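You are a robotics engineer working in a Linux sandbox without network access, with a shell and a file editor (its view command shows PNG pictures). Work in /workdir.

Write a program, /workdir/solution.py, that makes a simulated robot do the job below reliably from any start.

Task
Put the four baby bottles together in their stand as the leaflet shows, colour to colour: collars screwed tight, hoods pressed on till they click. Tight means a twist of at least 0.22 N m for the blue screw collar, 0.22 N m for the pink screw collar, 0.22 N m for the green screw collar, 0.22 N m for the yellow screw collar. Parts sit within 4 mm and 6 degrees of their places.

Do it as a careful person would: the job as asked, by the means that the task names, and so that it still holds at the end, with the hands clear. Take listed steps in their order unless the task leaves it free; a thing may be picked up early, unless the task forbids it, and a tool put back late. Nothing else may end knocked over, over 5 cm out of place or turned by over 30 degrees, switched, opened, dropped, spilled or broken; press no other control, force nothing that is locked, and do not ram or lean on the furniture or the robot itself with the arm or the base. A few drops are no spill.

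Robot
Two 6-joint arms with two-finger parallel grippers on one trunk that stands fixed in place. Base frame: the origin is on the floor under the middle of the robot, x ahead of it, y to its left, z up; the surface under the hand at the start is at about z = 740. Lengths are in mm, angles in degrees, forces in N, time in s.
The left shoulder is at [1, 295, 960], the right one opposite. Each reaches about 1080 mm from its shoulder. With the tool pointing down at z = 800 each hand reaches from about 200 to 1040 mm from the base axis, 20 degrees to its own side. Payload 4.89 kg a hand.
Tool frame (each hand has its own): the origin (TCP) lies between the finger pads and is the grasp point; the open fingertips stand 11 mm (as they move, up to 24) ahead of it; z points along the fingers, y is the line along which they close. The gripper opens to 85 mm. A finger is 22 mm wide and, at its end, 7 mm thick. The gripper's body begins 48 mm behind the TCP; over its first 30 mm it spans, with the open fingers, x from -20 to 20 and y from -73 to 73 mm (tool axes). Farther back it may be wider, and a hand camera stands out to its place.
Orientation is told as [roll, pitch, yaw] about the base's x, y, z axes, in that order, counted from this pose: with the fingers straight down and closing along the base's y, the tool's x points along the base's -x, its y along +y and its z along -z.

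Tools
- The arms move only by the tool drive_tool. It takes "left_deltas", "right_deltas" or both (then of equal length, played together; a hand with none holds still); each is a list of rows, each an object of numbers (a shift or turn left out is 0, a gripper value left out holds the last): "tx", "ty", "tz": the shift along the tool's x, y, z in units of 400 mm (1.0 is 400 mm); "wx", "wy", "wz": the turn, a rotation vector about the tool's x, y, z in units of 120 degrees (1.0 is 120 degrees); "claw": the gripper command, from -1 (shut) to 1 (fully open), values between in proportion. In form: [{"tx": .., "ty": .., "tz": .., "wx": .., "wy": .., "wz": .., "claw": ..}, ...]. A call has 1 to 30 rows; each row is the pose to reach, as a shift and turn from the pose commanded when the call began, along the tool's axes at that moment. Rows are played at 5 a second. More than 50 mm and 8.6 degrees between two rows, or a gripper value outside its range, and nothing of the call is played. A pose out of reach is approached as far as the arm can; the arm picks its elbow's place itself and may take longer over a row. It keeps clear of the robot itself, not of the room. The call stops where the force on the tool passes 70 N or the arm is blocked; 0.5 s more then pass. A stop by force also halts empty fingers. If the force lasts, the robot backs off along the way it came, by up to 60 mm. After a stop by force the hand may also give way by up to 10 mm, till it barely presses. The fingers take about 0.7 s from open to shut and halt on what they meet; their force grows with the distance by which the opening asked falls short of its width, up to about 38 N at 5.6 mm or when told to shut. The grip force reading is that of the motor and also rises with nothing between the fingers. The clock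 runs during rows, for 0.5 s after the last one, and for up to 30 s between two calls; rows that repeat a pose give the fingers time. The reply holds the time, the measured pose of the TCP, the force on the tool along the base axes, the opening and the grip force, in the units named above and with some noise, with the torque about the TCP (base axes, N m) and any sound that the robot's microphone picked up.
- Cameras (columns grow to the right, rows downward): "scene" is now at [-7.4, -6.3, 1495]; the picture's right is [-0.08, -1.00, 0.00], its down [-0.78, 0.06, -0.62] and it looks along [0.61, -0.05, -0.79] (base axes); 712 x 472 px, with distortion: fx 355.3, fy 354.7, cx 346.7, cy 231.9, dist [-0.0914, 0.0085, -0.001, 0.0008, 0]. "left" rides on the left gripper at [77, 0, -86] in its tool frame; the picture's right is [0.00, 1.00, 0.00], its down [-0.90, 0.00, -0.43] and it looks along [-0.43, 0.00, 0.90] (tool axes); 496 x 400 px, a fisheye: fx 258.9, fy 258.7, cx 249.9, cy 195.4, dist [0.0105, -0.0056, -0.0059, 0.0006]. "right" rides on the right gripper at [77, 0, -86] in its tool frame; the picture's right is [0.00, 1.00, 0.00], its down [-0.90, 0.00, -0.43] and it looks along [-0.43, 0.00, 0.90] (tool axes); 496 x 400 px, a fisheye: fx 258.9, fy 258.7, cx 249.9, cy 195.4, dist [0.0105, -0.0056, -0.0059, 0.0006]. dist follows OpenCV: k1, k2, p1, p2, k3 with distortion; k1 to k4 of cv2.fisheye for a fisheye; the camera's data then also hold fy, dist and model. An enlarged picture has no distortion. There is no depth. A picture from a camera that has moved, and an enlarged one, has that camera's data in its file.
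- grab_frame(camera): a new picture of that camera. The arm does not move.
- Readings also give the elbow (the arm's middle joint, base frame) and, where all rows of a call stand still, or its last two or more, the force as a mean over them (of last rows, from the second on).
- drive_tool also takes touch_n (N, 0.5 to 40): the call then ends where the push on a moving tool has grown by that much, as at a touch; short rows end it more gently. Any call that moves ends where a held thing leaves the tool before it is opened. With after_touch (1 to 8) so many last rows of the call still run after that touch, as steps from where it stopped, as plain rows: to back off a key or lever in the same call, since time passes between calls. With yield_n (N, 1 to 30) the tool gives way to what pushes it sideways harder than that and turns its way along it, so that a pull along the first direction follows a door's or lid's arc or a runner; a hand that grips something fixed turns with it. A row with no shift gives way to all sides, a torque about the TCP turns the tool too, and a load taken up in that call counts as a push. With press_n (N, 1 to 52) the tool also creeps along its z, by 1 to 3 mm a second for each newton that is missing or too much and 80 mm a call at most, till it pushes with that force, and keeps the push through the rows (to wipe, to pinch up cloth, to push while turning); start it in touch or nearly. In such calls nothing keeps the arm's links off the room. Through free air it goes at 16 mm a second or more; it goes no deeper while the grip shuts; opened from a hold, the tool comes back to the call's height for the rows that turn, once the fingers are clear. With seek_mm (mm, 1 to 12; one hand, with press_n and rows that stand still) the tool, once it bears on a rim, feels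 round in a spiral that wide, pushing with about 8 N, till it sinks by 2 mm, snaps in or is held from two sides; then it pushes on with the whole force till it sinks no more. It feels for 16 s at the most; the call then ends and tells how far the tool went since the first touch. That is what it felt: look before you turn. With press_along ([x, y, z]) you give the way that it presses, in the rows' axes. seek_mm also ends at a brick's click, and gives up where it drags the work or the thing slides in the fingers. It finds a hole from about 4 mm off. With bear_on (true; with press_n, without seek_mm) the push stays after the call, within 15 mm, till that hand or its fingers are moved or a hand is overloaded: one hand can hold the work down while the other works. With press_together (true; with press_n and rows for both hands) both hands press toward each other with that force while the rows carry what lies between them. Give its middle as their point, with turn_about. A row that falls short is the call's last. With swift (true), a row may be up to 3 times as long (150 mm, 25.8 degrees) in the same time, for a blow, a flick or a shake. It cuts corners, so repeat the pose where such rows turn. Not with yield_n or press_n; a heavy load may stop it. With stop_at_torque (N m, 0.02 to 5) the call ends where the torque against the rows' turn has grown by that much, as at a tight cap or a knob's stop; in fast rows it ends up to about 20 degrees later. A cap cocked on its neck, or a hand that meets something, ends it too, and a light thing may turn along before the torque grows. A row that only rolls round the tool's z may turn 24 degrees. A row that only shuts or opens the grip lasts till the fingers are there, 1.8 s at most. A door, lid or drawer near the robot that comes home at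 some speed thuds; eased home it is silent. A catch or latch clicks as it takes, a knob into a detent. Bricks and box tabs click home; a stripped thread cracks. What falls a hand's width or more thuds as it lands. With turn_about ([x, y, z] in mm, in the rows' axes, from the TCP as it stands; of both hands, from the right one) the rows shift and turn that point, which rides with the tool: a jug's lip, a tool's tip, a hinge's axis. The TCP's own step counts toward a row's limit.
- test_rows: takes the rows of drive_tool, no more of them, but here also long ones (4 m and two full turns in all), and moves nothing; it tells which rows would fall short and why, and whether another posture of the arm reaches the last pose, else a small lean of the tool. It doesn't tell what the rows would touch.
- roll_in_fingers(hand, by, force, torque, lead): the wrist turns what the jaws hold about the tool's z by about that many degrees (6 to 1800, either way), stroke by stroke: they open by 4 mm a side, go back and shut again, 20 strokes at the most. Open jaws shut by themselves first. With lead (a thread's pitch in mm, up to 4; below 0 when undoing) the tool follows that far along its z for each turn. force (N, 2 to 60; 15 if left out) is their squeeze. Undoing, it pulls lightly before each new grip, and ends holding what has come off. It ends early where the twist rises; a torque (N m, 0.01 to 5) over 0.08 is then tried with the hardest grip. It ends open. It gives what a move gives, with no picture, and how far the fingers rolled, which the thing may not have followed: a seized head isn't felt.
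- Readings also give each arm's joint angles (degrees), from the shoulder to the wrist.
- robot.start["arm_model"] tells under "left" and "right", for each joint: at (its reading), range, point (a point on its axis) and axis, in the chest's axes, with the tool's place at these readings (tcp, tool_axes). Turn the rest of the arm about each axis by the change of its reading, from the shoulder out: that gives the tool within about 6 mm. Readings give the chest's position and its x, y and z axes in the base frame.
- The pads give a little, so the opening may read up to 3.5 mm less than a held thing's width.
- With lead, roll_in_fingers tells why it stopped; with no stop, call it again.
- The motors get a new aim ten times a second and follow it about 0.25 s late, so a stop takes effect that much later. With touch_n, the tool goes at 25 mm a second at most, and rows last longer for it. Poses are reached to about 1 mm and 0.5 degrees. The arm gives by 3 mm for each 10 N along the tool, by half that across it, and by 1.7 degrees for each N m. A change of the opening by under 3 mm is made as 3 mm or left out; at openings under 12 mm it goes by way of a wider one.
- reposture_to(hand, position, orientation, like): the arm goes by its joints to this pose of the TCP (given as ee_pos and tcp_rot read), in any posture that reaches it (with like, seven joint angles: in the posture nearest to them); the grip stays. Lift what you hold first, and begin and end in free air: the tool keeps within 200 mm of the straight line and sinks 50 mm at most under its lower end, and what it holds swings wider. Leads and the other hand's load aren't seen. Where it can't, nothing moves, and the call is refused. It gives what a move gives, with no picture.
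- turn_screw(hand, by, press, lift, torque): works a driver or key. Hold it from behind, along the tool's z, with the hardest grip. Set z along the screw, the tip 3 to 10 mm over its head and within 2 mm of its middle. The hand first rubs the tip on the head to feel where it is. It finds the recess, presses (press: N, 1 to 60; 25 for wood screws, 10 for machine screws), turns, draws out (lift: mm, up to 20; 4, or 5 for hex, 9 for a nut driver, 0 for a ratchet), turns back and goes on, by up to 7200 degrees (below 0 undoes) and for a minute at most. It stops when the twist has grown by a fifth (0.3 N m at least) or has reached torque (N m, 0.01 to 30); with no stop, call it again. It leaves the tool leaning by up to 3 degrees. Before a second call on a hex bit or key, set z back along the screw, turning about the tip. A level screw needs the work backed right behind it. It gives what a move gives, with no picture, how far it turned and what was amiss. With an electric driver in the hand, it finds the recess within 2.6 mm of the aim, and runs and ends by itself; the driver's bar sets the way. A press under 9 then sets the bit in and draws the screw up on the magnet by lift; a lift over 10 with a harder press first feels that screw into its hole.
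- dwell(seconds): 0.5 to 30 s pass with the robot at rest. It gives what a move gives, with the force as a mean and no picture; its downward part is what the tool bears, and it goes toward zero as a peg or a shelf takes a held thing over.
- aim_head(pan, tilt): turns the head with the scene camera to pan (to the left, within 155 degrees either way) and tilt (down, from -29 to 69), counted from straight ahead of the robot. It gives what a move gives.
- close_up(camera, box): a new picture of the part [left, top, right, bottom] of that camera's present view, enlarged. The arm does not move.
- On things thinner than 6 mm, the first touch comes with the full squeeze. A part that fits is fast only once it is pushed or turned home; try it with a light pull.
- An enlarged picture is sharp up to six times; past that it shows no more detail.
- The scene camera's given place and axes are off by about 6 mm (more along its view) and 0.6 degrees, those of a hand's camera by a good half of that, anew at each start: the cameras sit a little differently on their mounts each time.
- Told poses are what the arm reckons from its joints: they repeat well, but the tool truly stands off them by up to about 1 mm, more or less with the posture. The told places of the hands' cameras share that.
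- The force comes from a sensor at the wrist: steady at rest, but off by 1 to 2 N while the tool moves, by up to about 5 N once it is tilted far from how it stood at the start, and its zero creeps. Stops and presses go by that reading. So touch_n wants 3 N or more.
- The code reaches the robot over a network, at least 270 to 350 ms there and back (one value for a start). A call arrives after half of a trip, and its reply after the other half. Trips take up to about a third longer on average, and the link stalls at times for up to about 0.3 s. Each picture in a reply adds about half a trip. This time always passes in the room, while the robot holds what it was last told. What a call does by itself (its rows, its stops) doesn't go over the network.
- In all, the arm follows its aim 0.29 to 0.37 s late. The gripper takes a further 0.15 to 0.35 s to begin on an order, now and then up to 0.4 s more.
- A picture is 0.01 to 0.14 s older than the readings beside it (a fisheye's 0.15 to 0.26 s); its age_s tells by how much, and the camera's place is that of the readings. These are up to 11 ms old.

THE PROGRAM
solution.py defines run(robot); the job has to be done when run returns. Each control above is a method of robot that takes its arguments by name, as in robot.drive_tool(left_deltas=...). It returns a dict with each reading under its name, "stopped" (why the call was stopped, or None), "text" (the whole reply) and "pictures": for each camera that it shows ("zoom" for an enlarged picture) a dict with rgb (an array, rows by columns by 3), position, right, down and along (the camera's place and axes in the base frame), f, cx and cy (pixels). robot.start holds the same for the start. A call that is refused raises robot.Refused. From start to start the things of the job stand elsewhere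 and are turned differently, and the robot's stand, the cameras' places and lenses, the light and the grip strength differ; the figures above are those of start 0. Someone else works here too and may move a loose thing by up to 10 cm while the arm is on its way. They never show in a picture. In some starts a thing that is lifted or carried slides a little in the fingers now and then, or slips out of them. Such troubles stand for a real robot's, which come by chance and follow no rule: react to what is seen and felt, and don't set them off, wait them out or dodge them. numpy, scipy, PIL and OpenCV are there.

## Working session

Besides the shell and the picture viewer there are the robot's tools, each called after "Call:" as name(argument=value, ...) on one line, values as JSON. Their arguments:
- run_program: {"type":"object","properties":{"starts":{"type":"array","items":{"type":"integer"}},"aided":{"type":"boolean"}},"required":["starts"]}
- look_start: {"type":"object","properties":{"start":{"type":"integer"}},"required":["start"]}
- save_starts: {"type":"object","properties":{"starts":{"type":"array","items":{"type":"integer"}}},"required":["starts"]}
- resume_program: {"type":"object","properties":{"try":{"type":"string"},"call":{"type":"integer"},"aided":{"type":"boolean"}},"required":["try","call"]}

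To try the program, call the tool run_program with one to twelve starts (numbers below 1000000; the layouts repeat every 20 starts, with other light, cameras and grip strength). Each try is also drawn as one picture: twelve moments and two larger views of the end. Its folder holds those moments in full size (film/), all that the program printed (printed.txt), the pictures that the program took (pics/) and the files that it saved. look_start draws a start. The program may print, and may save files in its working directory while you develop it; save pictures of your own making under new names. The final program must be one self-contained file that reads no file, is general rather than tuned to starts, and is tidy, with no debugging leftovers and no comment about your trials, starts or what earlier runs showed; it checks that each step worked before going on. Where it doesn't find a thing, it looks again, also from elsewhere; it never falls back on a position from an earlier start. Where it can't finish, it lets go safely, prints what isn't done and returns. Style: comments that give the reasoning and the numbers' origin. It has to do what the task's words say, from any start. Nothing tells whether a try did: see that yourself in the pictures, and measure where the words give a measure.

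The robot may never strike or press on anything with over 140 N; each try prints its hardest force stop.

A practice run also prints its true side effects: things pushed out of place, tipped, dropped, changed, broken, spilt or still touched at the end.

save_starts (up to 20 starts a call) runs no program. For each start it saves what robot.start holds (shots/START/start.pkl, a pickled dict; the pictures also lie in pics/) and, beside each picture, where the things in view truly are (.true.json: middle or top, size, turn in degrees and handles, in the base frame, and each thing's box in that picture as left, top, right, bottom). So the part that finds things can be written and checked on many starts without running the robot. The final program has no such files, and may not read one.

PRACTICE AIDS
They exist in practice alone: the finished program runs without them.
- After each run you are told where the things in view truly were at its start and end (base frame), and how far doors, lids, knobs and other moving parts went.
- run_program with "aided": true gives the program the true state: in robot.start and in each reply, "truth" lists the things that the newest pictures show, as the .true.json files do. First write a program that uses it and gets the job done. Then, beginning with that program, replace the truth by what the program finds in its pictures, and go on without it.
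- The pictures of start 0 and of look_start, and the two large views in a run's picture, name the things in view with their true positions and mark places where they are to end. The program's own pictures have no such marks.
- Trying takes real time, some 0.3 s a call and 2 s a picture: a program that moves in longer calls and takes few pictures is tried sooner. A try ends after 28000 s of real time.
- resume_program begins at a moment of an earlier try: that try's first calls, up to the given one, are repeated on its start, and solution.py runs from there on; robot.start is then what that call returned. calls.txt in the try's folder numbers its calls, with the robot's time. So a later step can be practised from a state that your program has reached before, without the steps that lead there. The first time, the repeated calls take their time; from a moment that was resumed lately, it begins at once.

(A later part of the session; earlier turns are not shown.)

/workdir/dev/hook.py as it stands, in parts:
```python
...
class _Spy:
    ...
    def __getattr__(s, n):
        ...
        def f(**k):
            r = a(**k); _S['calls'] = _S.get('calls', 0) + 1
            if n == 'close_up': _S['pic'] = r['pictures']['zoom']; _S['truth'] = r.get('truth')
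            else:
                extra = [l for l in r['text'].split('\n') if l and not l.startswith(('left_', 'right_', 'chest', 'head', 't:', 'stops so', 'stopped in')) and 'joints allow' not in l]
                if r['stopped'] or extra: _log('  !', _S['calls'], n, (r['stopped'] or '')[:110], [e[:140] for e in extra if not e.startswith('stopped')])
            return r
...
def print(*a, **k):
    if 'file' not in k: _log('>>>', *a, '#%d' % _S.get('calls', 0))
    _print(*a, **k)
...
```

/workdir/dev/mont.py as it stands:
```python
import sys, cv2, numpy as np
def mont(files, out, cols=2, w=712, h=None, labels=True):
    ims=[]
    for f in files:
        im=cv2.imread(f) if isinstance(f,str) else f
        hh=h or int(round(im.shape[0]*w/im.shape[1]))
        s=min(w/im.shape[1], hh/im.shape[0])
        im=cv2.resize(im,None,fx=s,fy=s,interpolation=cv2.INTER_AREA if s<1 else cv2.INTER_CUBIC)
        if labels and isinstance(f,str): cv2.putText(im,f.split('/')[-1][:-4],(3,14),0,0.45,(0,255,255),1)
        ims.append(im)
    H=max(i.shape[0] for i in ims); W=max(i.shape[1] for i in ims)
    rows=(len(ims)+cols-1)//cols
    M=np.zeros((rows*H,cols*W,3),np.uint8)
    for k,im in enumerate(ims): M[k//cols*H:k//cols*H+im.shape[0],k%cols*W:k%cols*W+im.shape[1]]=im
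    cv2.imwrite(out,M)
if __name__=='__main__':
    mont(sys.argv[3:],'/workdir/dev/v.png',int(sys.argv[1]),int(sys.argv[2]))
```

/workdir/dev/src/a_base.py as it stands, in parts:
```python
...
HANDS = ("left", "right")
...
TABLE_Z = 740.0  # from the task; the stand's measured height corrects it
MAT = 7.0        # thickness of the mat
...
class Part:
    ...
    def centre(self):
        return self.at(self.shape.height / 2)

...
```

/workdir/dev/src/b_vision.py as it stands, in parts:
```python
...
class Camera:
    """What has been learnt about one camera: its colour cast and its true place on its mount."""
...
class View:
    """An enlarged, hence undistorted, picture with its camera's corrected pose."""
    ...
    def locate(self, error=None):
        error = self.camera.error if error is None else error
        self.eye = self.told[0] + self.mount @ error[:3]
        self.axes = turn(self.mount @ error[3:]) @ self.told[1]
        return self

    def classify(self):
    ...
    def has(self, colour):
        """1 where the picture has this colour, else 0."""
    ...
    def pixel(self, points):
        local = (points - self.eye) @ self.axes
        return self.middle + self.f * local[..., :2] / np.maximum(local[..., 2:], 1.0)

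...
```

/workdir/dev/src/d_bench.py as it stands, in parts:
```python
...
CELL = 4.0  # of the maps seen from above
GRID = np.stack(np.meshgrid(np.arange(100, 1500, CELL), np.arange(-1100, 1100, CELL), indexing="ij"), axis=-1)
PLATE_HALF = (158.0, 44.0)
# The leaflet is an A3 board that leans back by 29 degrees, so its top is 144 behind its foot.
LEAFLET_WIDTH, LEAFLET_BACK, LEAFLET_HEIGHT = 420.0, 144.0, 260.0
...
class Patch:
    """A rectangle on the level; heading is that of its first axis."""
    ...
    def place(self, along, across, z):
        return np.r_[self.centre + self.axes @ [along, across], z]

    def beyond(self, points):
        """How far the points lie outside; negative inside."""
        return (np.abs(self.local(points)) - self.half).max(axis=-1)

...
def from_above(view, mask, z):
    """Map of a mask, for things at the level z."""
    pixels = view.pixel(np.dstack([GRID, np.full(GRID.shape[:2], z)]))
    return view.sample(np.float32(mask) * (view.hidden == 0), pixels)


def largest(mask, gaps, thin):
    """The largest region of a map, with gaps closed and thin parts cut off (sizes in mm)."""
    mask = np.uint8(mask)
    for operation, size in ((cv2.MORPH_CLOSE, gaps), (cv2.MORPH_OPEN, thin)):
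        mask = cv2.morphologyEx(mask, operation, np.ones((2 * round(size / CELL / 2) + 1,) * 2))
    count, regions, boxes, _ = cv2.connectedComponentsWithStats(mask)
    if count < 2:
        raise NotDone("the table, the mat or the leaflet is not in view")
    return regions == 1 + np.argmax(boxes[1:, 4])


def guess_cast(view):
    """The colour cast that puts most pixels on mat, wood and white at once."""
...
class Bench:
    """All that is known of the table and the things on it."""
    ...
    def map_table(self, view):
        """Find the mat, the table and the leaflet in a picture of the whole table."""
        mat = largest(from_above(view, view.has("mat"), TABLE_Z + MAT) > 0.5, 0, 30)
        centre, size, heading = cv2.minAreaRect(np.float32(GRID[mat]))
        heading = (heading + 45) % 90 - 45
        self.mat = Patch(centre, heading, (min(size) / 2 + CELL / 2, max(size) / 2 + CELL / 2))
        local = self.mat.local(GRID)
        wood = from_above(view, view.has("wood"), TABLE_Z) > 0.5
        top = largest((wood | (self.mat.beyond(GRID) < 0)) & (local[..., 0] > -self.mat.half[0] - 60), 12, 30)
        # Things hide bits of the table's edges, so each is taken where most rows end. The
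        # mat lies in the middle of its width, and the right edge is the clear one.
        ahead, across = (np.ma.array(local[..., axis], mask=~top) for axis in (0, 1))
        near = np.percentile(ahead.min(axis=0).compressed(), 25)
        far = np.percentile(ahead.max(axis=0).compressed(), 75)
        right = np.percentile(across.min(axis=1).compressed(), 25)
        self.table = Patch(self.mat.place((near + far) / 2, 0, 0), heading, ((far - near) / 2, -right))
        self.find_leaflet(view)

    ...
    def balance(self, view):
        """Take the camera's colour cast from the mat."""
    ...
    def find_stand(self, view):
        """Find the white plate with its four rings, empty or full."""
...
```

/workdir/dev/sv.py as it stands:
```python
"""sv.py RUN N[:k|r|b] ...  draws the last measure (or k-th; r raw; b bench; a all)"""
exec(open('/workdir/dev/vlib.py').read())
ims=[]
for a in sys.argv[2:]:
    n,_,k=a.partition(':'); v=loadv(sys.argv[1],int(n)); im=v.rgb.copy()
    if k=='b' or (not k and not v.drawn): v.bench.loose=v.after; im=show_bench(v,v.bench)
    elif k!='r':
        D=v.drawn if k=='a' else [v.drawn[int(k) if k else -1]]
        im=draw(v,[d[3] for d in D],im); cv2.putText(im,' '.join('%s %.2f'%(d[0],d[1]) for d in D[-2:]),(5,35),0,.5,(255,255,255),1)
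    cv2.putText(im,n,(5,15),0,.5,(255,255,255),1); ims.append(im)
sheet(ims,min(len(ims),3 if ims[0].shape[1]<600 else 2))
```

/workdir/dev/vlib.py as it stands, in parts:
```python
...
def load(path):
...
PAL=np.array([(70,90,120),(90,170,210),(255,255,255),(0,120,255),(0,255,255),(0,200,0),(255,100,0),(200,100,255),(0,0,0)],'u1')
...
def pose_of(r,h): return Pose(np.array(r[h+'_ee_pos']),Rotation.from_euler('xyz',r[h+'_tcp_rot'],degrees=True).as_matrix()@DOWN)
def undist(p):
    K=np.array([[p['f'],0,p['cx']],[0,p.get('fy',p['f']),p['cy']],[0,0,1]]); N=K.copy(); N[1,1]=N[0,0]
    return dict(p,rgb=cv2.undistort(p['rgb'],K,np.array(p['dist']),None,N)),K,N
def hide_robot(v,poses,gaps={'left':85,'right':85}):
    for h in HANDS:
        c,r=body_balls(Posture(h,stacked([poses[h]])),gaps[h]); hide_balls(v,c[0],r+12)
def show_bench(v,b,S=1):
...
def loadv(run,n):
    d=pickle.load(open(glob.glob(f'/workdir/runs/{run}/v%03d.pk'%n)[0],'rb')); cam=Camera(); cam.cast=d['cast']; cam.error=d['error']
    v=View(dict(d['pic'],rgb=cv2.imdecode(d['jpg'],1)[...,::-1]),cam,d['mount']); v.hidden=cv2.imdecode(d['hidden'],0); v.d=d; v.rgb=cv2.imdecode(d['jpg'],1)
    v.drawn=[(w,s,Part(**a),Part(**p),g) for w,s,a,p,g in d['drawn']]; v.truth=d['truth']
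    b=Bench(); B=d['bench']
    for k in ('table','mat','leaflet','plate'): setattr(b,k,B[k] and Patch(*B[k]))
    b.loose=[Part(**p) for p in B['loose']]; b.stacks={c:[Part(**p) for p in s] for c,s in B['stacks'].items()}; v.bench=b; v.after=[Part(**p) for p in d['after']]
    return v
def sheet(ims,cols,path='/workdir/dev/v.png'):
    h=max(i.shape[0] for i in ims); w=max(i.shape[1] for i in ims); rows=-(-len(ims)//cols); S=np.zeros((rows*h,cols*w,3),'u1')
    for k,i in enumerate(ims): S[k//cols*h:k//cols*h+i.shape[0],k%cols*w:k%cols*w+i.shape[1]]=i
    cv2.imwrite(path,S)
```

View /workdir/dev/v.png

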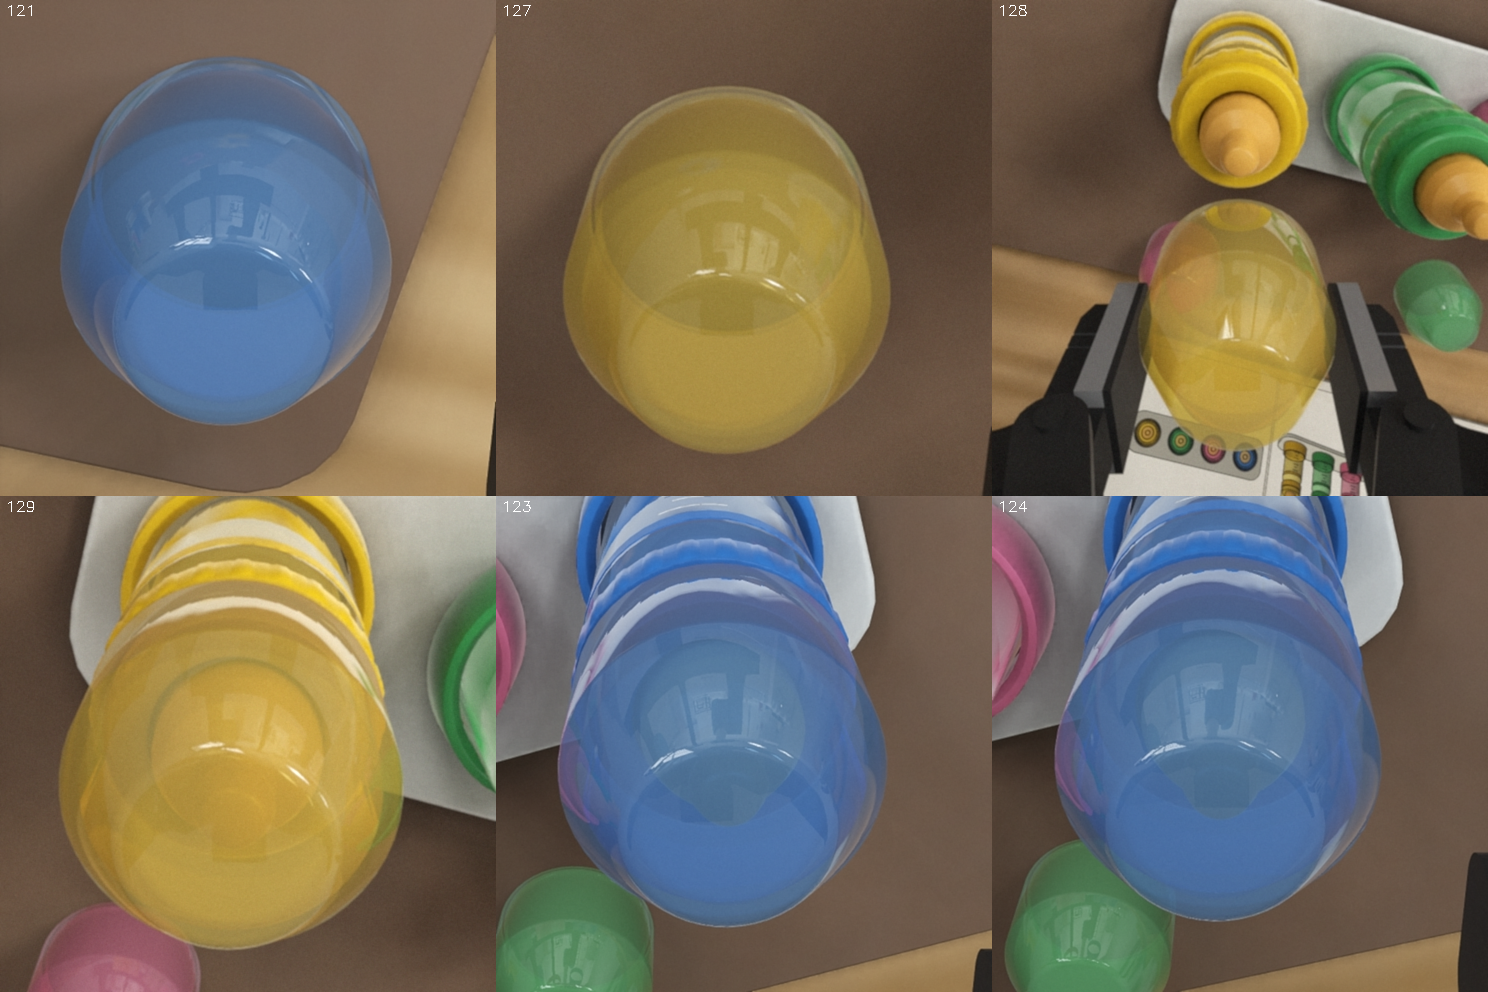

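```bash
cd /workdir; awk '$1>=66 && $1<=215' runs/014_start44/log.txt | cut -c1-175; echo; awk '$1>=1275 && $1<=1345' runs/014_start27/log.txt | cut -c1-175; grep -h -B3 -A6 'gap 32.5' runs/014*/log.txt | cut -c1-150
```

```text
67 update v13 n=15 {'blue bottle*': 1, 'green bottle*': 1, 'vent': 3} 
67 update v14 n=20 {'green bottle*': 1, 'blue bottle*': 1, 'yellow bottle*': 1} 
67 route green bottle [767.2 359.2 764.2] t90.0 left slant -62 cost 107 -> green seat #27 
75 update v15 n=20 {'yellow bottle*': 1, 'blue bottle*': 1, 'green bottle*': 1} 
75    m 16 tried green bottle [772.8 358.2 761.6] t88.6 d [-0.8  0.5 -2.6] s0.67 ERR [-1.2  0.2 -2.4] tt90
75    m 16 tried green bottle [772.8 358.2 761.6] t88.6 d [-0.9  0.3 -2.6] s0.67 ERR [-1.2  0.2 -2.4] tt90
75    m 16 tried green bottle [772.1 358.1 762.9] t87.0 d [-0.4  0.2 -1.3] s0.40 ERR [-1.9  0.1 -1.1] tt90
75    m 16 tried green bottle [772.  358.1 763. ] t86.9 d [-0.4 -0.1 -1.2] s0.40 ERR [-2.   0.1 -1. ] tt90
75    m 16 tried green bottle [755.7 353.8 791. ] t2.9 d [ 4.7 -2.   1. ] s0.16 ERR [-18.3  -4.2  27. ] tt90
75    m 16 gauge green bottle [772.7 358.2 763.6] t88.8 d [-0.1 -0.  -0.6] s0.61 ERR [-1.3  0.2 -0.4] tt90
75 route green bottle [772.7 358.2 763.6] t88.8 left slant -62 cost 106 -> green seat #30 
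83    m 17 tried green bottle [772.5 357.3 762.3] t89.4 d [-0.2 -0.9 -1.3] s0.65 ERR [-1.5 -0.7 -1.7] tt90
83    m 17 tried green bottle [772.6 357.3 762.4] t89.3 d [-1.1  0.1 -1.8] s0.64 ERR [-1.4 -0.7 -1.6] tt90
83    m 17 tried green bottle [771.9 357.2 763.3] t85.4 d [-0.4  0.2 -0.9] s0.36 ERR [-2.1 -0.8 -0.7] tt90
83    m 17 tried green bottle [771.9 357.2 763.4] t85.4 d [-0.3 -0.5 -0.8] s0.35 ERR [-2.1 -0.8 -0.6] tt90
83    m 17 tried green bottle [757.5 356.4 788.3] t4.5 d [-0.3  0.1 -1.7] s0.16 ERR [-16.5  -1.6  24.3] tt90
83    m 17 gauge green bottle [772.8 357.4 763.4] t89.0 d [ 0.3  0.1 -0.8] s0.63 ERR [-1.2 -0.6 -0.6] tt90
92 feel left short 0.3 off [-0.1  0.   0.3] F [-2.1, -2.4, 0.6] 
95 grip left gap 47.2 f 39 F [-1.6, -2.7, 0.6] 
101    m 18 check_held green bottle [568.2 -37.  848.4] t0.8 d [ 0.3 -0.9 -0.1] s0.73 ERR [ 0.2 -1.  -0.6] tt2
101    m 18 check_held green bottle [568.1 -37.  848.4] t0.9 d [ 0.3 -1.  -0.1] s0.73 ERR [ 0.1 -1.  -0.6] tt2
101    m 18 check_top green ring [538.9 -30.2 767.9] t0.9 d [-1.3 -1.8 -0.1] s0.66 
107 feel left short -0.1 off [ 0.4  0.1 -0.1] F [3.9, 3.3, 0.0] 
112    m 19 put green bottle [539.8 -29.4 807.1] t3.1 d [0.8 0.8 0.1] s0.64 ERR [ 0.8 -0.4  0.1] tt0
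112 route yellow bottle [ 755.6 -259.9  764.2] t90.0 right slant -62 cost 172 -> yellow seat #44 
122 update v20 n=19 {'blue bottle*': 1, 'yellow bottle*': 1} 
122    m 21 tried yellow bottle [ 753.5 -260.4  762.9] t87.2 d [-0.1  0.2 -1.3] s0.65 ERR [ 0.5  1.6 -1.1] tt90
122    m 21 tried yellow bottle [ 753.5 -260.4  762.8] t87.1 d [-0.   0.4 -1.4] s0.65 ERR [ 0.5  1.6 -1.2] tt90
122    m 21 tried yellow bottle [ 752.7 -260.5  763.4] t89.1 d [ 0.6  0.  -0.8] s0.37 ERR [-0.3  1.5 -0.6] tt90
122    m 21 tried yellow bottle [ 752.4 -260.6  763.5] t86.9 d [-0.6 -0.3 -0.7] s0.31 ERR [-0.6  1.4 -0.5] tt90
122    m 21 tried yellow bottle [ 728.8 -276.1  789.3] t4.5 d [-1.  -5.8 -0.7] s0.17 ERR [-24.2 -14.1  25.3] tt90
122    m 21 gauge yellow bottle [ 752.7 -260.6  764. ] t88.9 d [-0.8 -0.2 -0.2] s0.62 ERR [-0.3  1.4 -0. ] tt90
122 route yellow bottle [ 752.7 -260.6  764. ] t88.9 right slant -62 cost 155 -> yellow seat #48 
129    m 22 tried yellow bottle [ 752.7 -261.1  763.4] t88.7 d [-0.  -0.4 -0.6] s0.65 ERR [-0.3  0.9 -0.6] tt90
129    m 22 tried yellow bottle [ 752.7 -261.   763.4] t88.8 d [-1.   0.1 -0.8] s0.65 ERR [-0.3  1.  -0.6] tt90
129    m 22 tried yellow bottle [ 752.2 -261.5  764.5] t86.9 d [ 0.2 -0.7  0.3] s0.33 ERR [-0.8  0.5  0.5] tt90
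129    m 22 tried yellow bottle [ 752.1 -261.3  764.3] t83.0 d [-0.2 -0.8  0.1] s0.31 ERR [-0.9  0.7  0.3] tt90
129    m 22 tried yellow bottle [ 741.  -281.1  788.9] t2.1 d [ 2.4 -4.7 -1.1] s0.16 ERR [-12.  -19.1  24.9] tt90
129    m 22 gauge yellow bottle [ 752.6 -261.1  763.7] t89.0 d [-0.1 -0.1 -0.5] s0.65 ERR [-0.4  0.9 -0.3] tt90
139 feel right short -0.1 off [-0.2 -0.1  0. ] F [-1.0, 0.7, -0.5] 
142 grip right gap 47.5 f 39 F [-0.9, 0.4, -0.5] 
148    m 23 check_held yellow bottle [563.4 -84.2 922. ] t1.1 d [1.2 0.8 0.4] s0.75 ERR [1.4 1.8 0. ] tt2
148    m 23 check_held yellow bottle [563.5 -84.1 922. ] t1.1 d [1.2 0.8 0.4] s0.75 ERR [1.5 1.9 0. ] tt2
148    m 23 check_top yellow ring [ 542.3 -107.4  768.1] t0.4 d [ 1.  -1.   0.1] s0.90 
151   ! 58 drive_tool stopped in row 4 (right hand): the force on the tool changed by as much as was asked; the commanded pose now l []
153 feel right short 15.0 off [ 0.5  1.  15. ] F [-2.9, 4.3, 0.3] 
156    m 24 check_held yellow bottle [562.2 -87.7 921.4] t0.0 d [0.5 0.2 0.1] s0.76 ERR [2.2 1.3 0.4] tt1
156    m 24 check_held yellow bottle [562.2 -87.7 921.4] t0.0 d [0.5 0.2 0.1] s0.76 ERR [2.2 1.3 0.4] tt1
156    m 24 check_top yellow ring [ 542.6 -107.3  768.2] t0.6 d [0.3 0.1 0.1] s0.90 
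160   ! 63 drive_tool stopped in row 4 (right hand): the force on the tool changed by as much as was asked; the commanded pose now l []
162 feel right short 16.2 off [-0.5  0.2 16.2] F [-1.6, 3.9, 1.0] 
165    m 25 check_held yellow bottle [562.9 -88.  922.1] t0.1 d [-0.2 -0.1  0.2] s0.76 ERR [1.9 2.  1.1] tt1
165    m 25 check_held yellow bottle [562.9 -88.1 922.1] t0.1 d [-0.2 -0.1  0.2] s0.76 ERR [1.9 1.9 1.1] tt1
165    m 25 check_top yellow ring [ 542.4 -107.6  768.1] t0.6 d [-0.2 -0.3 -0.1] s0.90 
171 feel right short -0.0 off [ 0.3  1.3 -0. ] F [-1.7, 2.7, 1.7] 
176    m 26 put yellow bottle [ 540.6 -107.2  807.9] t2.9 d [-1.9  0.4  0.7] s0.57 ERR [0.6 0.8 0.9] tt0
176 route blue bottle [765.9 268.7 764.2] t90.0 left slant -115 cost 457 -> blue blue bottle [620.1 346.7 773.2] t90.0 #72 (6.9s)
192 update v27 n=18 {'blue bottle*': 1} 
192    m 28 tried blue bottle [764.7 268.  762. ] t88.9 d [-1.2  0.2 -2.2] s0.80 ERR [-0.3 -0.  -2. ] tt90
192    m 28 tried blue bottle [764.7 268.  762. ] t88.9 d [-1.3 -0.6 -2.2] s0.80 ERR [-0.3 -0.  -2. ] tt90
192    m 28 tried blue bottle [763.  267.7 761.6] t89.7 d [ 3.  -0.2 -2.6] s0.27 ERR [-2.  -0.3 -2.4] tt90
192    m 28 tried blue bottle [764.7 268.  762. ] t88.9 d [-4.5 -2.2 -2.2] s0.80 ERR [-0.3 -0.  -2. ] tt90
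192    m 28 tried blue bottle [737.  272.2 791.8] t5.1 d [-1.   2.7  1.8] s0.12 ERR [-28.    4.2  27.8] tt90
192    m 28 gauge blue bottle [764.  268.3 763.1] t89.6 d [-0.7  0.3 -1.1] s0.74 ERR [-1.   0.3 -0.9] tt90
192 route blue bottle [764.  268.3 763.1] t89.6 left slant -90 cost 440 -> blue blue bottle [620.1 346.7 773.2] t90.0 #76 (6.9s)
206    m 29 tried blue bottle [764.3 267.7 762.6] t88.8 d [ 0.3 -0.5 -0.4] s0.78 ERR [-0.7 -0.3 -1.4] tt90
206    m 29 tried blue bottle [764.3 267.7 762.6] t88.8 d [-1.1 -0.8 -1.6] s0.78 ERR [-0.7 -0.3 -1.4] tt90
206    m 29 tried blue bottle [764.6 267.4 761.8] t86.4 d [ 3.7 -0.9 -2.4] s0.34 ERR [-0.4 -0.6 -2.2] tt90
206    m 29 tried blue bottle [764.1 266.7 759.9] t92.4 d [ 2.  -1.  -4.3] s0.26 ERR [-0.9 -1.3 -4.1] tt90
206    m 29 tried blue bottle [736.5 278.1 790.9] t5.3 d [-2.5  5.9  0.9] s0.17 
206    m 29 gauge blue bottle [764.1 267.9 763.1] t89.1 d [-0.2  0.1 -1.1] s0.76 ERR [-0.9 -0.1 -0.9] tt90

1277 route none 
1277 route blue hood [651.1 304.9 770. ] t0.0 left slant -15 cost 65 -> blue seat #504 
1285 update v140 n=2 {} 
1285    m 141 tried blue hood [654.1 306.3 768.5] t3.8 d [ 1.4  0.2 -1.5] s0.83 ERR [ 2.1  1.3 -1.5] tt0
1285    m 141 gauge blue hood [652.8 306.3 770.1] t1.0 d [-1.3 -0.   0.1] s0.79 ERR [0.8 1.3 0.1] tt0
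1285 route blue hood [652.8 306.3 770.1] t1.0 left slant -15 cost 65 -> blue seat #508 
1288    m 142 tried blue hood [653.8 305.7 769.8] t4.0 d [ 1.  -0.6 -0.3] s0.78 ERR [ 1.8  0.7 -0.2] tt0
1288    m 142 gauge blue hood [653.  305.8 770.3] t1.0 d [-0.8  0.1  0.3] s0.73 ERR [1.  0.8 0.3] tt0
1294 feel left short -0.6 off [ 0.2 -0.3 -0.6] F [0.2, 0.1, -0.7] 
1297 grip left gap 45.6 f 14 F [-0.2, 0.4, -0.6] 
1304    m 143 check_held blue hood [ 669.5 -272.7  941.1] t1.4 d [-0.1  0.7  0.9] s0.53 ERR [0.5 0.3 1.1] tt1
1304    m 143 check_held blue hood [ 667.7 -269.1  943.7] t11.0 d [-1.9  4.3  3.5] s0.64 ERR [-1.3  3.9  3.7] tt1
1304    m 143 check_top blue collar [ 657.4 -249.3  857.6] t0.4 d [-1.4 -0.5  0.5] s0.55 ERR [-0.6  0.7  0.6] tt0
1304 >>> 1304 s: the left arm has no clear way to [ 673. -276.  951.] #516
1315 update v145 n=1 {} 
1315 update v146 n=1 {} 
1322    m 147 check_held blue hood [459.5 180.  811.9] t1.2 d [0.5 0.4 0.3] s0.63 ERR [-2.5  1.   3.9] tt10
1322    m 147 check_held blue hood [458.8 180.3 812.6] t2.9 d [-0.2  0.7  1. ] s0.64 ERR [-3.2  1.3  4.6] tt10
1324   ! 527 drive_tool stopped in row 6 (left hand): the force on the tool changed by as much as was asked; the commanded pose now li []
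1326 feel left short 6.0 off [0.8 0.5 6. ] F [0.3, -1.3, 0.1] 
1330 route none 
1330 route blue hood [433. 187. 772.] t0.0 right slant 0 cost 43 -> blue seat #529 
1339 update v148 n=2 {} 
1339    m 149 tried blue hood [431.8 188.3 769.8] t0.2 d [ 1.5  1.7 -0.2] s0.90 ERR [ 0.8  1.3 -0.2] tt0
1339    m 149 gauge blue hood [431.8 188.3 769.9] t0.1 d [-0.  -0.1 -0.1] s0.90 ERR [ 0.8  1.3 -0.1] tt0
1339 route blue hood [431.8 188.3 769.9] t0.1 right slant 0 cost 43 -> blue seat #533 
1342    m 150 tried blue hood [432.6 189.1 769.7] t3.0 d [ 0.8  0.8 -0.3] s0.84 ERR [ 1.6  2.1 -0.3] tt0
1342    m 150 gauge blue hood [432.2 188.7 770.3] t1.5 d [-0.4 -0.4  0.3] s0.81 ERR [1.2 1.7 0.3] tt0
492    m 74 tried teat [ 397.3 -438.3  765.4] t0.2 d [ 0.7 -0.3  0.5] s0.71 ERR [ 2.3 -0.3  0.4] tt0
492    m 74 gauge teat [ 397.4 -438.3  765.1] t0.2 d [ 0.1 -0.1  0.1] s0.70 ERR [ 2.4 -0.3  0.1] tt0
498 feel right short 0.6 off [-0.2  0.2  0.6] F [-0.3, 0.1, -0.6] 
501 grip right gap 32.5 f 0 F [-0.3, 0.3, -1.3] 
506    m 75 check_held teat [ 682.6 -162.3  928.3] t0.6 d [ 0.4  0.1 -0.7] s0.59 ERR [ 2.6  1.7 -0.7] tt0
506    m 75 check_held teat [ 683.4 -162.1  927.2] t1.8 d [ 1.2  0.3 -1.8] s0.60 ERR [ 3.4  1.9 -1.8] tt0
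506    m 75 check_top vent [ 656.4 -172.2  857.3] t0.3 d [-0.1 -0.2 -0.4] s0.69 ERR [1.4 0.8 0.3] tt0
511 feel right short 0.5 off [0.2 0.6 0.5] F [0.0, -0.1, -0.3] 
513 grip right gap 39.1 f 0 F [0.2, -0.1, -1.0] 
516    m 76 put teat [ 656.2 -172.   879.3] t0.3 d [-0.1  0.2 -0.4] s0.71 ERR [1.2 1.  0.3] tt0
```

```bash
cd /workdir; python3 dev/sv.py 014_start1 1:r 10:b; python3 - <<'EOF'
exec(open('/workdir/dev/vlib.py').read())
v=loadv('014_start1',10); b=v.bench
for k in ('table','mat','leaflet','plate'): p=getattr(b,k); print(k,p.centre,p.heading,p.half)
print(v.camera.cast, loadv('014_start1',1).camera.cast)
EOF
```

```text
table [680.58 209.07] 0.8951737284660339 [400.06 204.1 ]
mat [499.15 206.24] 0.8951737284660339 [180.85 206.29]
leaflet [860.55  64.37] -15 [ 72. 210.]
plate [539.24  11.18] 270.28903614636346 [158.  44.]
[-0.02 -0.08] [-0.02 -0.08]
```

View /workdir/dev/v.png

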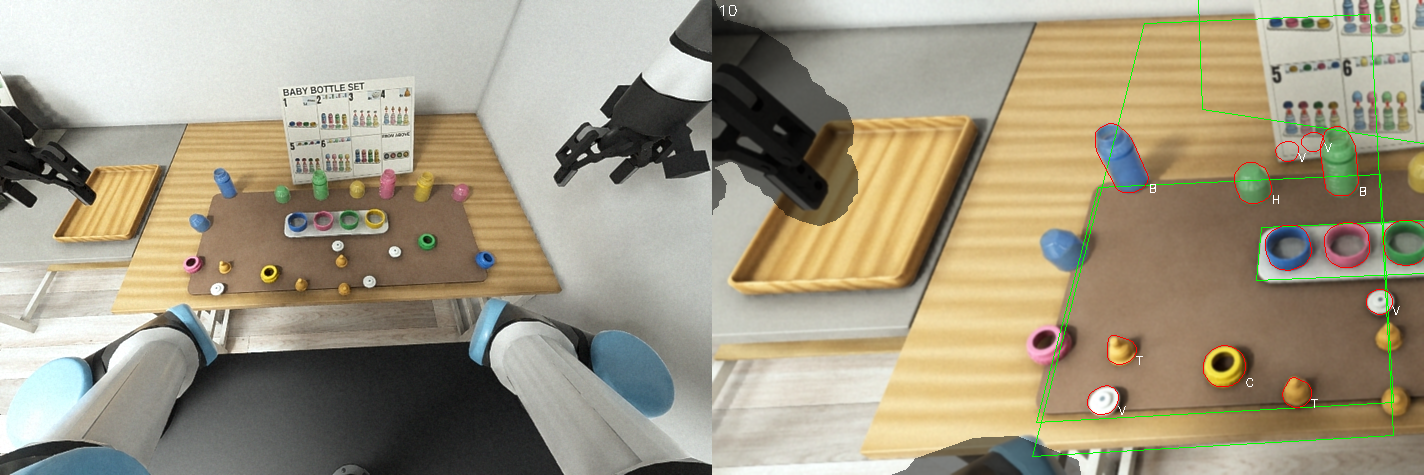

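```bash
cd /workdir; cat > dev/t11.py <<'EOF'
exec(open('/workdir/dev/vlib.py').read())
def report(tag,v,stand=None):
    b=Bench(); v.camera.cast=guess_cast(v); v.classify(); b.map_table(v); b.balance(v); s=b.find_stand(v)
    print(tag,'mat',b.mat.centre.round(),b.mat.half.round(),'%.1f'%b.mat.heading,'table',b.table.centre.round(),b.table.half.round(),'leaf',(b.leaflet.centre-b.mat.centre).round(),b.leaflet.heading,'stand %.2f'%s,(b.plate.centre-b.mat.centre).round(),b.plate.heading)
if len(sys.argv)<2:
  for k in range(20):
    r=pickle.load(open(f'/workdir/shots/{k}/start.pkl','rb')); p,_,_=undist(r['pictures']['scene']); v=View(p,Camera()); hide_robot(v,{h:pose_of(r,h) for h in HANDS}); report(k,v)
for f in sorted(glob.glob('/workdir/runs/%s/v001.pk'%(sys.argv[1] if len(sys.argv)>1 else '*'))):
    v=loadv(f.split('/')[-2],1); v.camera.cast=np.zeros(2); v.camera.error=np.zeros(6); v.locate(); v.classify(); report(f.split('/')[-2],v)
EOF
python3 - <<'EOF'
import re
p='/workdir/dev/src/d_bench.py'; s=open(p).read()
s=s.replace('''def largest(mask, gaps, thin):
    """The largest region of a map, with gaps closed and thin parts cut off (sizes in mm)."""
    mask = np.uint8(mask)
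    for operation, size in ((cv2.MORPH_CLOSE, gaps), (cv2.MORPH_OPEN, thin)):
''','''def largest(mask, gaps, thin, bridged=0):
    """The largest region of a map, with gaps closed, thin parts cut off and the rest bridged (mm)."""
    mask = np.uint8(mask)
    for operation, size in ((cv2.MORPH_CLOSE, gaps), (cv2.MORPH_OPEN, thin), (cv2.MORPH_CLOSE, bridged)):
''')
s=s.replace('''        mat = largest(from_above(view, view.has("mat"), TABLE_Z + MAT) > 0.5, 0, 30)
''','''        # A row of things may cut the mat in two, so gaps as wide as a bottle is long are bridged.
        mat = largest(from_above(view, view.has("mat"), TABLE_Z + MAT) > 0.5, 0, 40, 110)
''')
open(p,'w').write(s)
EOF
python3 dev/t11.py
```

```text
0 mat [566.  12.] [183. 414.] -1.2 table [748.   8.] [406. 599.] leaf [310.  79.] -8 stand 1.44 [62. 40.] 86
1 mat [434.   4.] [248. 410.] 0.0 table [632.   4.] [444. 600.] leaf [393. -60.] 1 stand 1.63 [98.  4.] 272
2 mat [520.   8.] [178. 406.] 0.0 table [700.   8.] [400. 596.] leaf [328.  25.] 3 stand 1.62 [28.  0.] 270
3 mat [470.  22.] [228. 412.] 0.0 table [672.  22.] [428. 602.] leaf [330. -43.] 0 stand 1.61 [74. -2.] 270
4 mat [514.  24.] [180. 406.] 0.0 table [690.  24.] [398. 592.] leaf [329. -50.] 0 stand 1.69 [26.  0.] 270
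5 mat [464.  14.] [226. 408.] 0.0 table [666.  14.] [426. 594.] leaf [356.  41.] -8 stand 1.57 [168.  14.] 86
6 mat [552. -84.] [178. 406.] 0.0 table [730. -84.] [394. 588.] leaf [320.  38.] -6 stand 1.76 [32.  0.] 270
7 mat [550. -94.] [179. 404.] -0.4 table [729. -95.] [399. 591.] leaf [283. -17.] 0 stand 1.54 [ 94. -46.] 92
8 mat [556. -30.] [182. 412.] 0.0 table [738. -30.] [402. 602.] leaf [305. -50.] 3 stand 1.51 [ 32. -26.] 270
9 mat [780.   8.] [170. 390.] 0.0 table [901.   8.] [349. 588.] leaf [ 327. -116.] 4 stand 1.28 [32. -8.] 270
10 mat [438. -34.] [252. 408.] 0.0 table [640. -34.] [452. 594.] leaf [367. -26.] 0 stand 1.61 [102.  -2.] 270
11 mat [554. -30.] [176. 400.] 0.0 table [726. -30.] [390. 586.] leaf [302.  45.] 0 stand 1.64 [30. -2.] 270
12 mat [456.  10.] [174. 400.] 0.0 table [630.  10.] [390. 582.] leaf [305. -17.] 5 stand 1.74 [32.  2.] 270
13 mat [506.   2.] [176. 400.] 0.0 table [630.   2.] [338. 594.] leaf [327. -53.] -3 stand 1.75 [30.  2.] 270
14 mat [708.  16.] [178. 406.] 0.0 table [876.  16.] [404. 592.] leaf [308. -84.] -4 stand 1.49 [28.  0.] 270
15 mat [560. -24.] [178. 402.] 0.0 table [738. -24.] [394. 584.] leaf [332. -67.] 10 stand 1.61 [56. 24.] 92
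16 mat [440.   7.] [249. 412.] -0.4 table [643.   5.] [450. 602.] leaf [357.  85.] 2 stand 1.63 [96.  1.] 270
17 mat [515. -36.] [183. 411.] 0.5 table [698. -34.] [406. 604.] leaf [310.  40.] -3 stand 1.53 [33.  4.] 270
18 mat [608. -70.] [180. 408.] 0.4 table [789. -69.] [402. 595.] leaf [ 310. -125.] 7 stand 1.57 [32. -2.] 270
19 mat [554. -50.] [180. 408.] 0.0 table [728. -50.] [396. 594.] leaf [301.  68.] -8 stand 1.62 [30.  2.] 270
012_start14 mat [704.  16.] [177. 406.] -0.4 table [875.  15.] [406. 592.] leaf [321.  64.] -5 stand 1.44 [32. -0.] 270
012_start9 mat [781.   8.] [172. 389.] -0.6 table [943.   6.] [392. 588.] leaf [319. -34.] 4 stand 1.42 [31. -8.] 270
013_start12 mat [406.  10.] [224. 400.] 0.0 table [602.  10.] [418. 582.] leaf [355. -16.] 6 stand 1.67 [82.  2.] 270
013_start14 mat [706.  16.] [178. 406.] -0.4 table [875.  15.] [406. 592.] leaf [320.  64.] -5 stand 1.44 [30. -0.] 270
013_start4 mat [464.  24.] [225. 407.] -0.5 table [666.  23.] [425. 592.] leaf [377.   0.] -1 stand 1.71 [76. -0.] 270
014_start1 mat [430.   3.] [250. 410.] 0.3 table [632.   4.] [450. 600.] leaf [395. -45.] 11 stand 1.56 [102.   5.] 270
014_start27 mat [500. -81.] [229. 408.] -0.6 table [694. -83.] [422. 598.] leaf [332. -18.] 0 stand 1.45 [144. -47.] 92
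014_start32 mat [416.  -6.] [230. 412.] 0.0 table [618.  -6.] [430. 602.] leaf [361. -17.] 5 stand 1.60 [80.  2.] 270
014_start34 mat [710.   8.] [180. 414.] 0.0 table [886.   8.] [414. 608.] leaf [328.  70.] -5 stand 1.30 [26.  4.] 270
014_start44 mat [432.   2.] [250. 408.] 0.0 table [630.   2.] [446. 598.] leaf [404.   3.] 0 stand 1.71 [104.   2.] 270
```

```bash
cd /workdir; python3 - <<'EOF'
p='/workdir/dev/src/d_bench.py'; s=open(p).read()
s=s.replace('''def largest(mask, gaps, thin, bridged=0):
    """The largest region of a map, with gaps closed, thin parts cut off and the rest bridged (mm)."""
    mask = np.uint8(mask)
    for operation, size in ((cv2.MORPH_CLOSE, gaps), (cv2.MORPH_OPEN, thin), (cv2.MORPH_CLOSE, bridged)):
''','''def largest(mask, gaps, thin):
    """The largest region of a map, with gaps closed and thin parts cut off (sizes in mm)."""
    mask = np.uint8(mask)
    for operation, size in ((cv2.MORPH_CLOSE, gaps), (cv2.MORPH_OPEN, thin)):
''')
s=s.replace('''        # A row of things may cut the mat in two, so gaps as wide as a bottle is long are bridged.
        mat = largest(from_above(view, view.has("mat"), TABLE_Z + MAT) > 0.5, 0, 40, 110)
        centre, size, heading = cv2.minAreaRect(np.float32(GRID[mat]))
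''','''        # Things on the mat may cut its picture to pieces, so it is first sought as a whole.
        mat = cv2.morphologyEx(from_above(view, view.has("mat"), TABLE_Z + MAT).round(), cv2.MORPH_OPEN, np.ones((7, 7)))
        cover = cv2.blur(mat, tuple(int(2 * half / CELL) for half in MAT_HALF[::-1]), borderType=cv2.BORDER_CONSTANT)
        rough = Patch(GRID[cover > 0.98 * cover.max()].mean(axis=0), 0, MAT_HALF)
        centre, size, heading = cv2.minAreaRect(np.float32(GRID[(mat > 0) & (rough.beyond(GRID) < 25)]))
''')
s=s.replace('''PLATE_HALF = (158.0, 44.0)
''','''MAT_HALF, PLATE_HALF = (180.0, 410.0), (158.0, 44.0)
''')
open(p,'w').write(s)
EOF
python3 dev/t11.py
```

```text
0 mat [567.  12.] [184. 414.] -1.2 table [748.   8.] [406. 599.] leaf [310.  79.] -8 stand 1.45 [61. 40.] 86
1 mat [502.   4.] [181. 411.] 0.8 table [682.   6.] [401. 600.] leaf [325. -59.] 1 stand 1.60 [30.  4.] 272
2 mat [520.   8.] [178. 406.] 0.0 table [700.   8.] [400. 596.] leaf [328.  25.] 3 stand 1.62 [28.  0.] 270
3 mat [516.  22.] [182. 412.] 0.0 table [696.  22.] [404. 602.] leaf [284. -43.] 0 stand 1.59 [28. -2.] 270
4 mat [512.  24.] [182. 406.] 0.0 table [690.  24.] [398. 592.] leaf [331. -50.] 0 stand 1.69 [28.  0.] 270
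5 mat [510.  14.] [180. 408.] 0.0 table [692.  14.] [400. 594.] leaf [310.  41.] -8 stand 1.57 [122.  14.] 86
6 mat [554. -84.] [180. 406.] 0.0 table [730. -84.] [394. 588.] leaf [318.  38.] -6 stand 1.76 [30.  0.] 270
7 mat [552. -93.] [181. 407.] -0.5 table [729. -94.] [399. 593.] leaf [281. -18.] 0 stand 1.54 [ 92. -47.] 92
8 mat [556. -30.] [182. 412.] 0.0 table [738. -30.] [402. 602.] leaf [305. -50.] 3 stand 1.51 [ 32. -26.] 270
9 mat [782.   2.] [172. 396.] 0.0 table [901.   2.] [349. 582.] leaf [ 325. -110.] 4 stand 1.28 [30. -2.] 270
10 mat [512. -34.] [182. 408.] 0.0 table [690. -34.] [402. 594.] leaf [293. -26.] 0 stand 1.60 [28. -2.] 270
11 mat [556. -30.] [178. 400.] 0.0 table [726. -30.] [390. 586.] leaf [300.  45.] 0 stand 1.64 [28. -2.] 270
12 mat [456.  10.] [174. 400.] 0.0 table [630.  10.] [390. 582.] leaf [305. -17.] 5 stand 1.74 [32.  2.] 270
13 mat [506.   2.] [176. 400.] 0.0 table [630.   2.] [338. 594.] leaf [327. -53.] -3 stand 1.75 [30.  2.] 270
14 mat [706.  16.] [180. 406.] 0.0 table [874.  16.] [406. 592.] leaf [310. -84.] -4 stand 1.49 [30.  0.] 270
15 mat [560. -24.] [178. 402.] 0.0 table [738. -24.] [394. 584.] leaf [332. -67.] 10 stand 1.61 [56. 24.] 92
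16 mat [508.   6.] [182. 412.] 0.0 table [688.   6.] [404. 602.] leaf [289.  86.] 2 stand 1.61 [28.  2.] 270
17 mat [515. -36.] [183. 411.] 0.4 table [698. -34.] [406. 604.] leaf [310.  40.] -3 stand 1.53 [33.  4.] 270
18 mat [611. -72.] [181. 409.] 0.7 table [788. -70.] [401. 594.] leaf [ 308. -123.] 7 stand 1.57 [29. -0.] 270
19 mat [554. -50.] [180. 408.] 0.0 table [728. -50.] [396. 594.] leaf [301.  68.] -8 stand 1.62 [30.  2.] 270
012_start14 mat [706.  16.] [180. 406.] 0.0 table [874.  16.] [406. 592.] leaf [320.  64.] -5 stand 1.44 [30.  0.] 270
012_start9 mat [782.   4.] [172. 394.] 0.0 table [944.   4.] [392. 584.] leaf [319. -30.] 4 stand 1.42 [30. -4.] 270
013_start12 mat [456.  10.] [174. 400.] 0.0 table [630.  10.] [390. 582.] leaf [305. -16.] 6 stand 1.68 [32.  2.] 270
013_start14 mat [706.  16.] [180. 406.] 0.0 table [874.  16.] [406. 592.] leaf [320.  64.] -5 stand 1.44 [30.  0.] 270
013_start4 mat [511.  24.] [179. 407.] -0.4 table [691.  23.] [400. 592.] leaf [330.   1.] -1 stand 1.70 [29. -0.] 270
014_start1 mat [501.   3.] [181. 410.] 0.7 table [682.   5.] [402. 601.] leaf [324. -45.] 11 stand 1.54 [31.  5.] 270
014_start27 mat [550. -84.] [180. 410.] 0.0 table [724. -84.] [396. 596.] leaf [282. -15.] 0 stand 1.45 [ 94. -44.] 92
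014_start32 mat [468.  -6.] [182. 412.] 0.0 table [648.  -6.] [400. 602.] leaf [309. -17.] 5 stand 1.61 [28.  2.] 270
014_start34 mat [709.   8.] [183. 414.] -0.3 table [886.   7.] [418. 606.] leaf [329.  69.] -5 stand 1.30 [27.  4.] 270
014_start44 mat [504.   2.] [178. 408.] 0.0 table [680.   2.] [396. 598.] leaf [332.   3.] 0 stand 1.70 [32.  2.] 270
```

```bash
cd /workdir; cat > dev/t12.py <<'EOF'
exec(open('/workdir/dev/vlib.py').read())
ims=[]
for f in sorted(sum((glob.glob('/workdir/runs/%s/v001.pk'%g) for g in sys.argv[1:]),[])):
    v=loadv(f.split('/')[-2],1); v.camera.cast=np.zeros(2); v.camera.error=np.zeros(6); v.locate(); v.classify()
    b=Bench(); v.camera.cast=guess_cast(v); v.classify(); b.map_table(v); b.balance(v); b.find_stand(v)
    im=show_bench(v,b,2); c=np.int32(v.pixel(b.leaflet.place(0,0,850))*2); im=cv2.getRectSubPix(im,(460,340),(float(c[0]),float(c[1])+20)); cv2.putText(im,f.split('/')[-2],(5,15),0,.5,(0,0,255),1); ims.append(im)
sheet(ims,3)
EOF
python3 dev/t12.py '014*' 012_start9
```

```text
(no output)
```

View /workdir/dev/v.png

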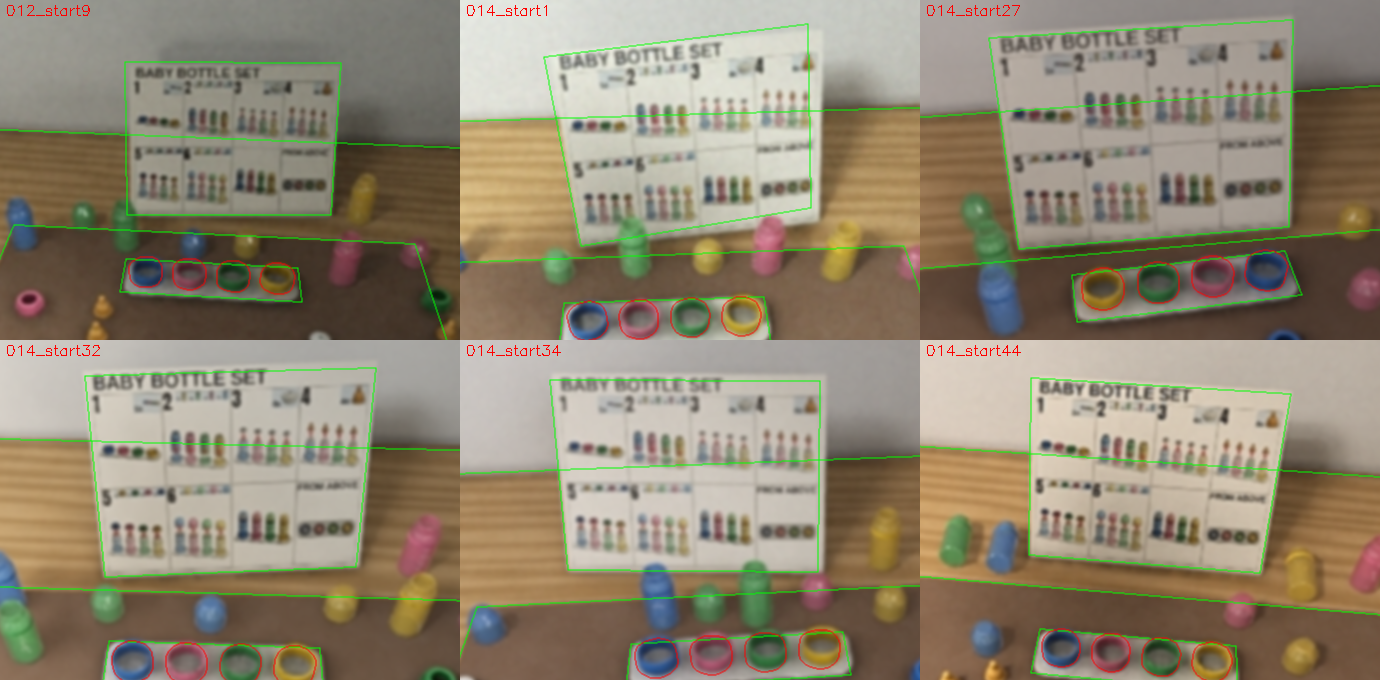

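```bash
cd /workdir; python3 - <<'EOF'
exec(open('/workdir/dev/vlib.py').read())
v=loadv('014_start1',1); v.camera.cast=np.zeros(2); v.camera.error=np.zeros(6); v.locate(); v.classify()
b=Bench(); v.camera.cast=guess_cast(v); v.classify(); print(v.camera.cast); L=PAL[v.label].copy(); b.map_table(v); b.balance(v); print(v.camera.cast)
white = from_above(v, v.has("white"), TABLE_Z) > 0.5
board = largest(white & (b.table.beyond(GRID) < -20) & (b.mat.beyond(GRID) > -10), 28, 80)
sheet([L,np.dstack([white*255,board*255,board*0]).astype('u1')[::-1,::-1]],2)
EOF
```

```text
[-0.03 -0.04]
[-0.01 -0.08]
```

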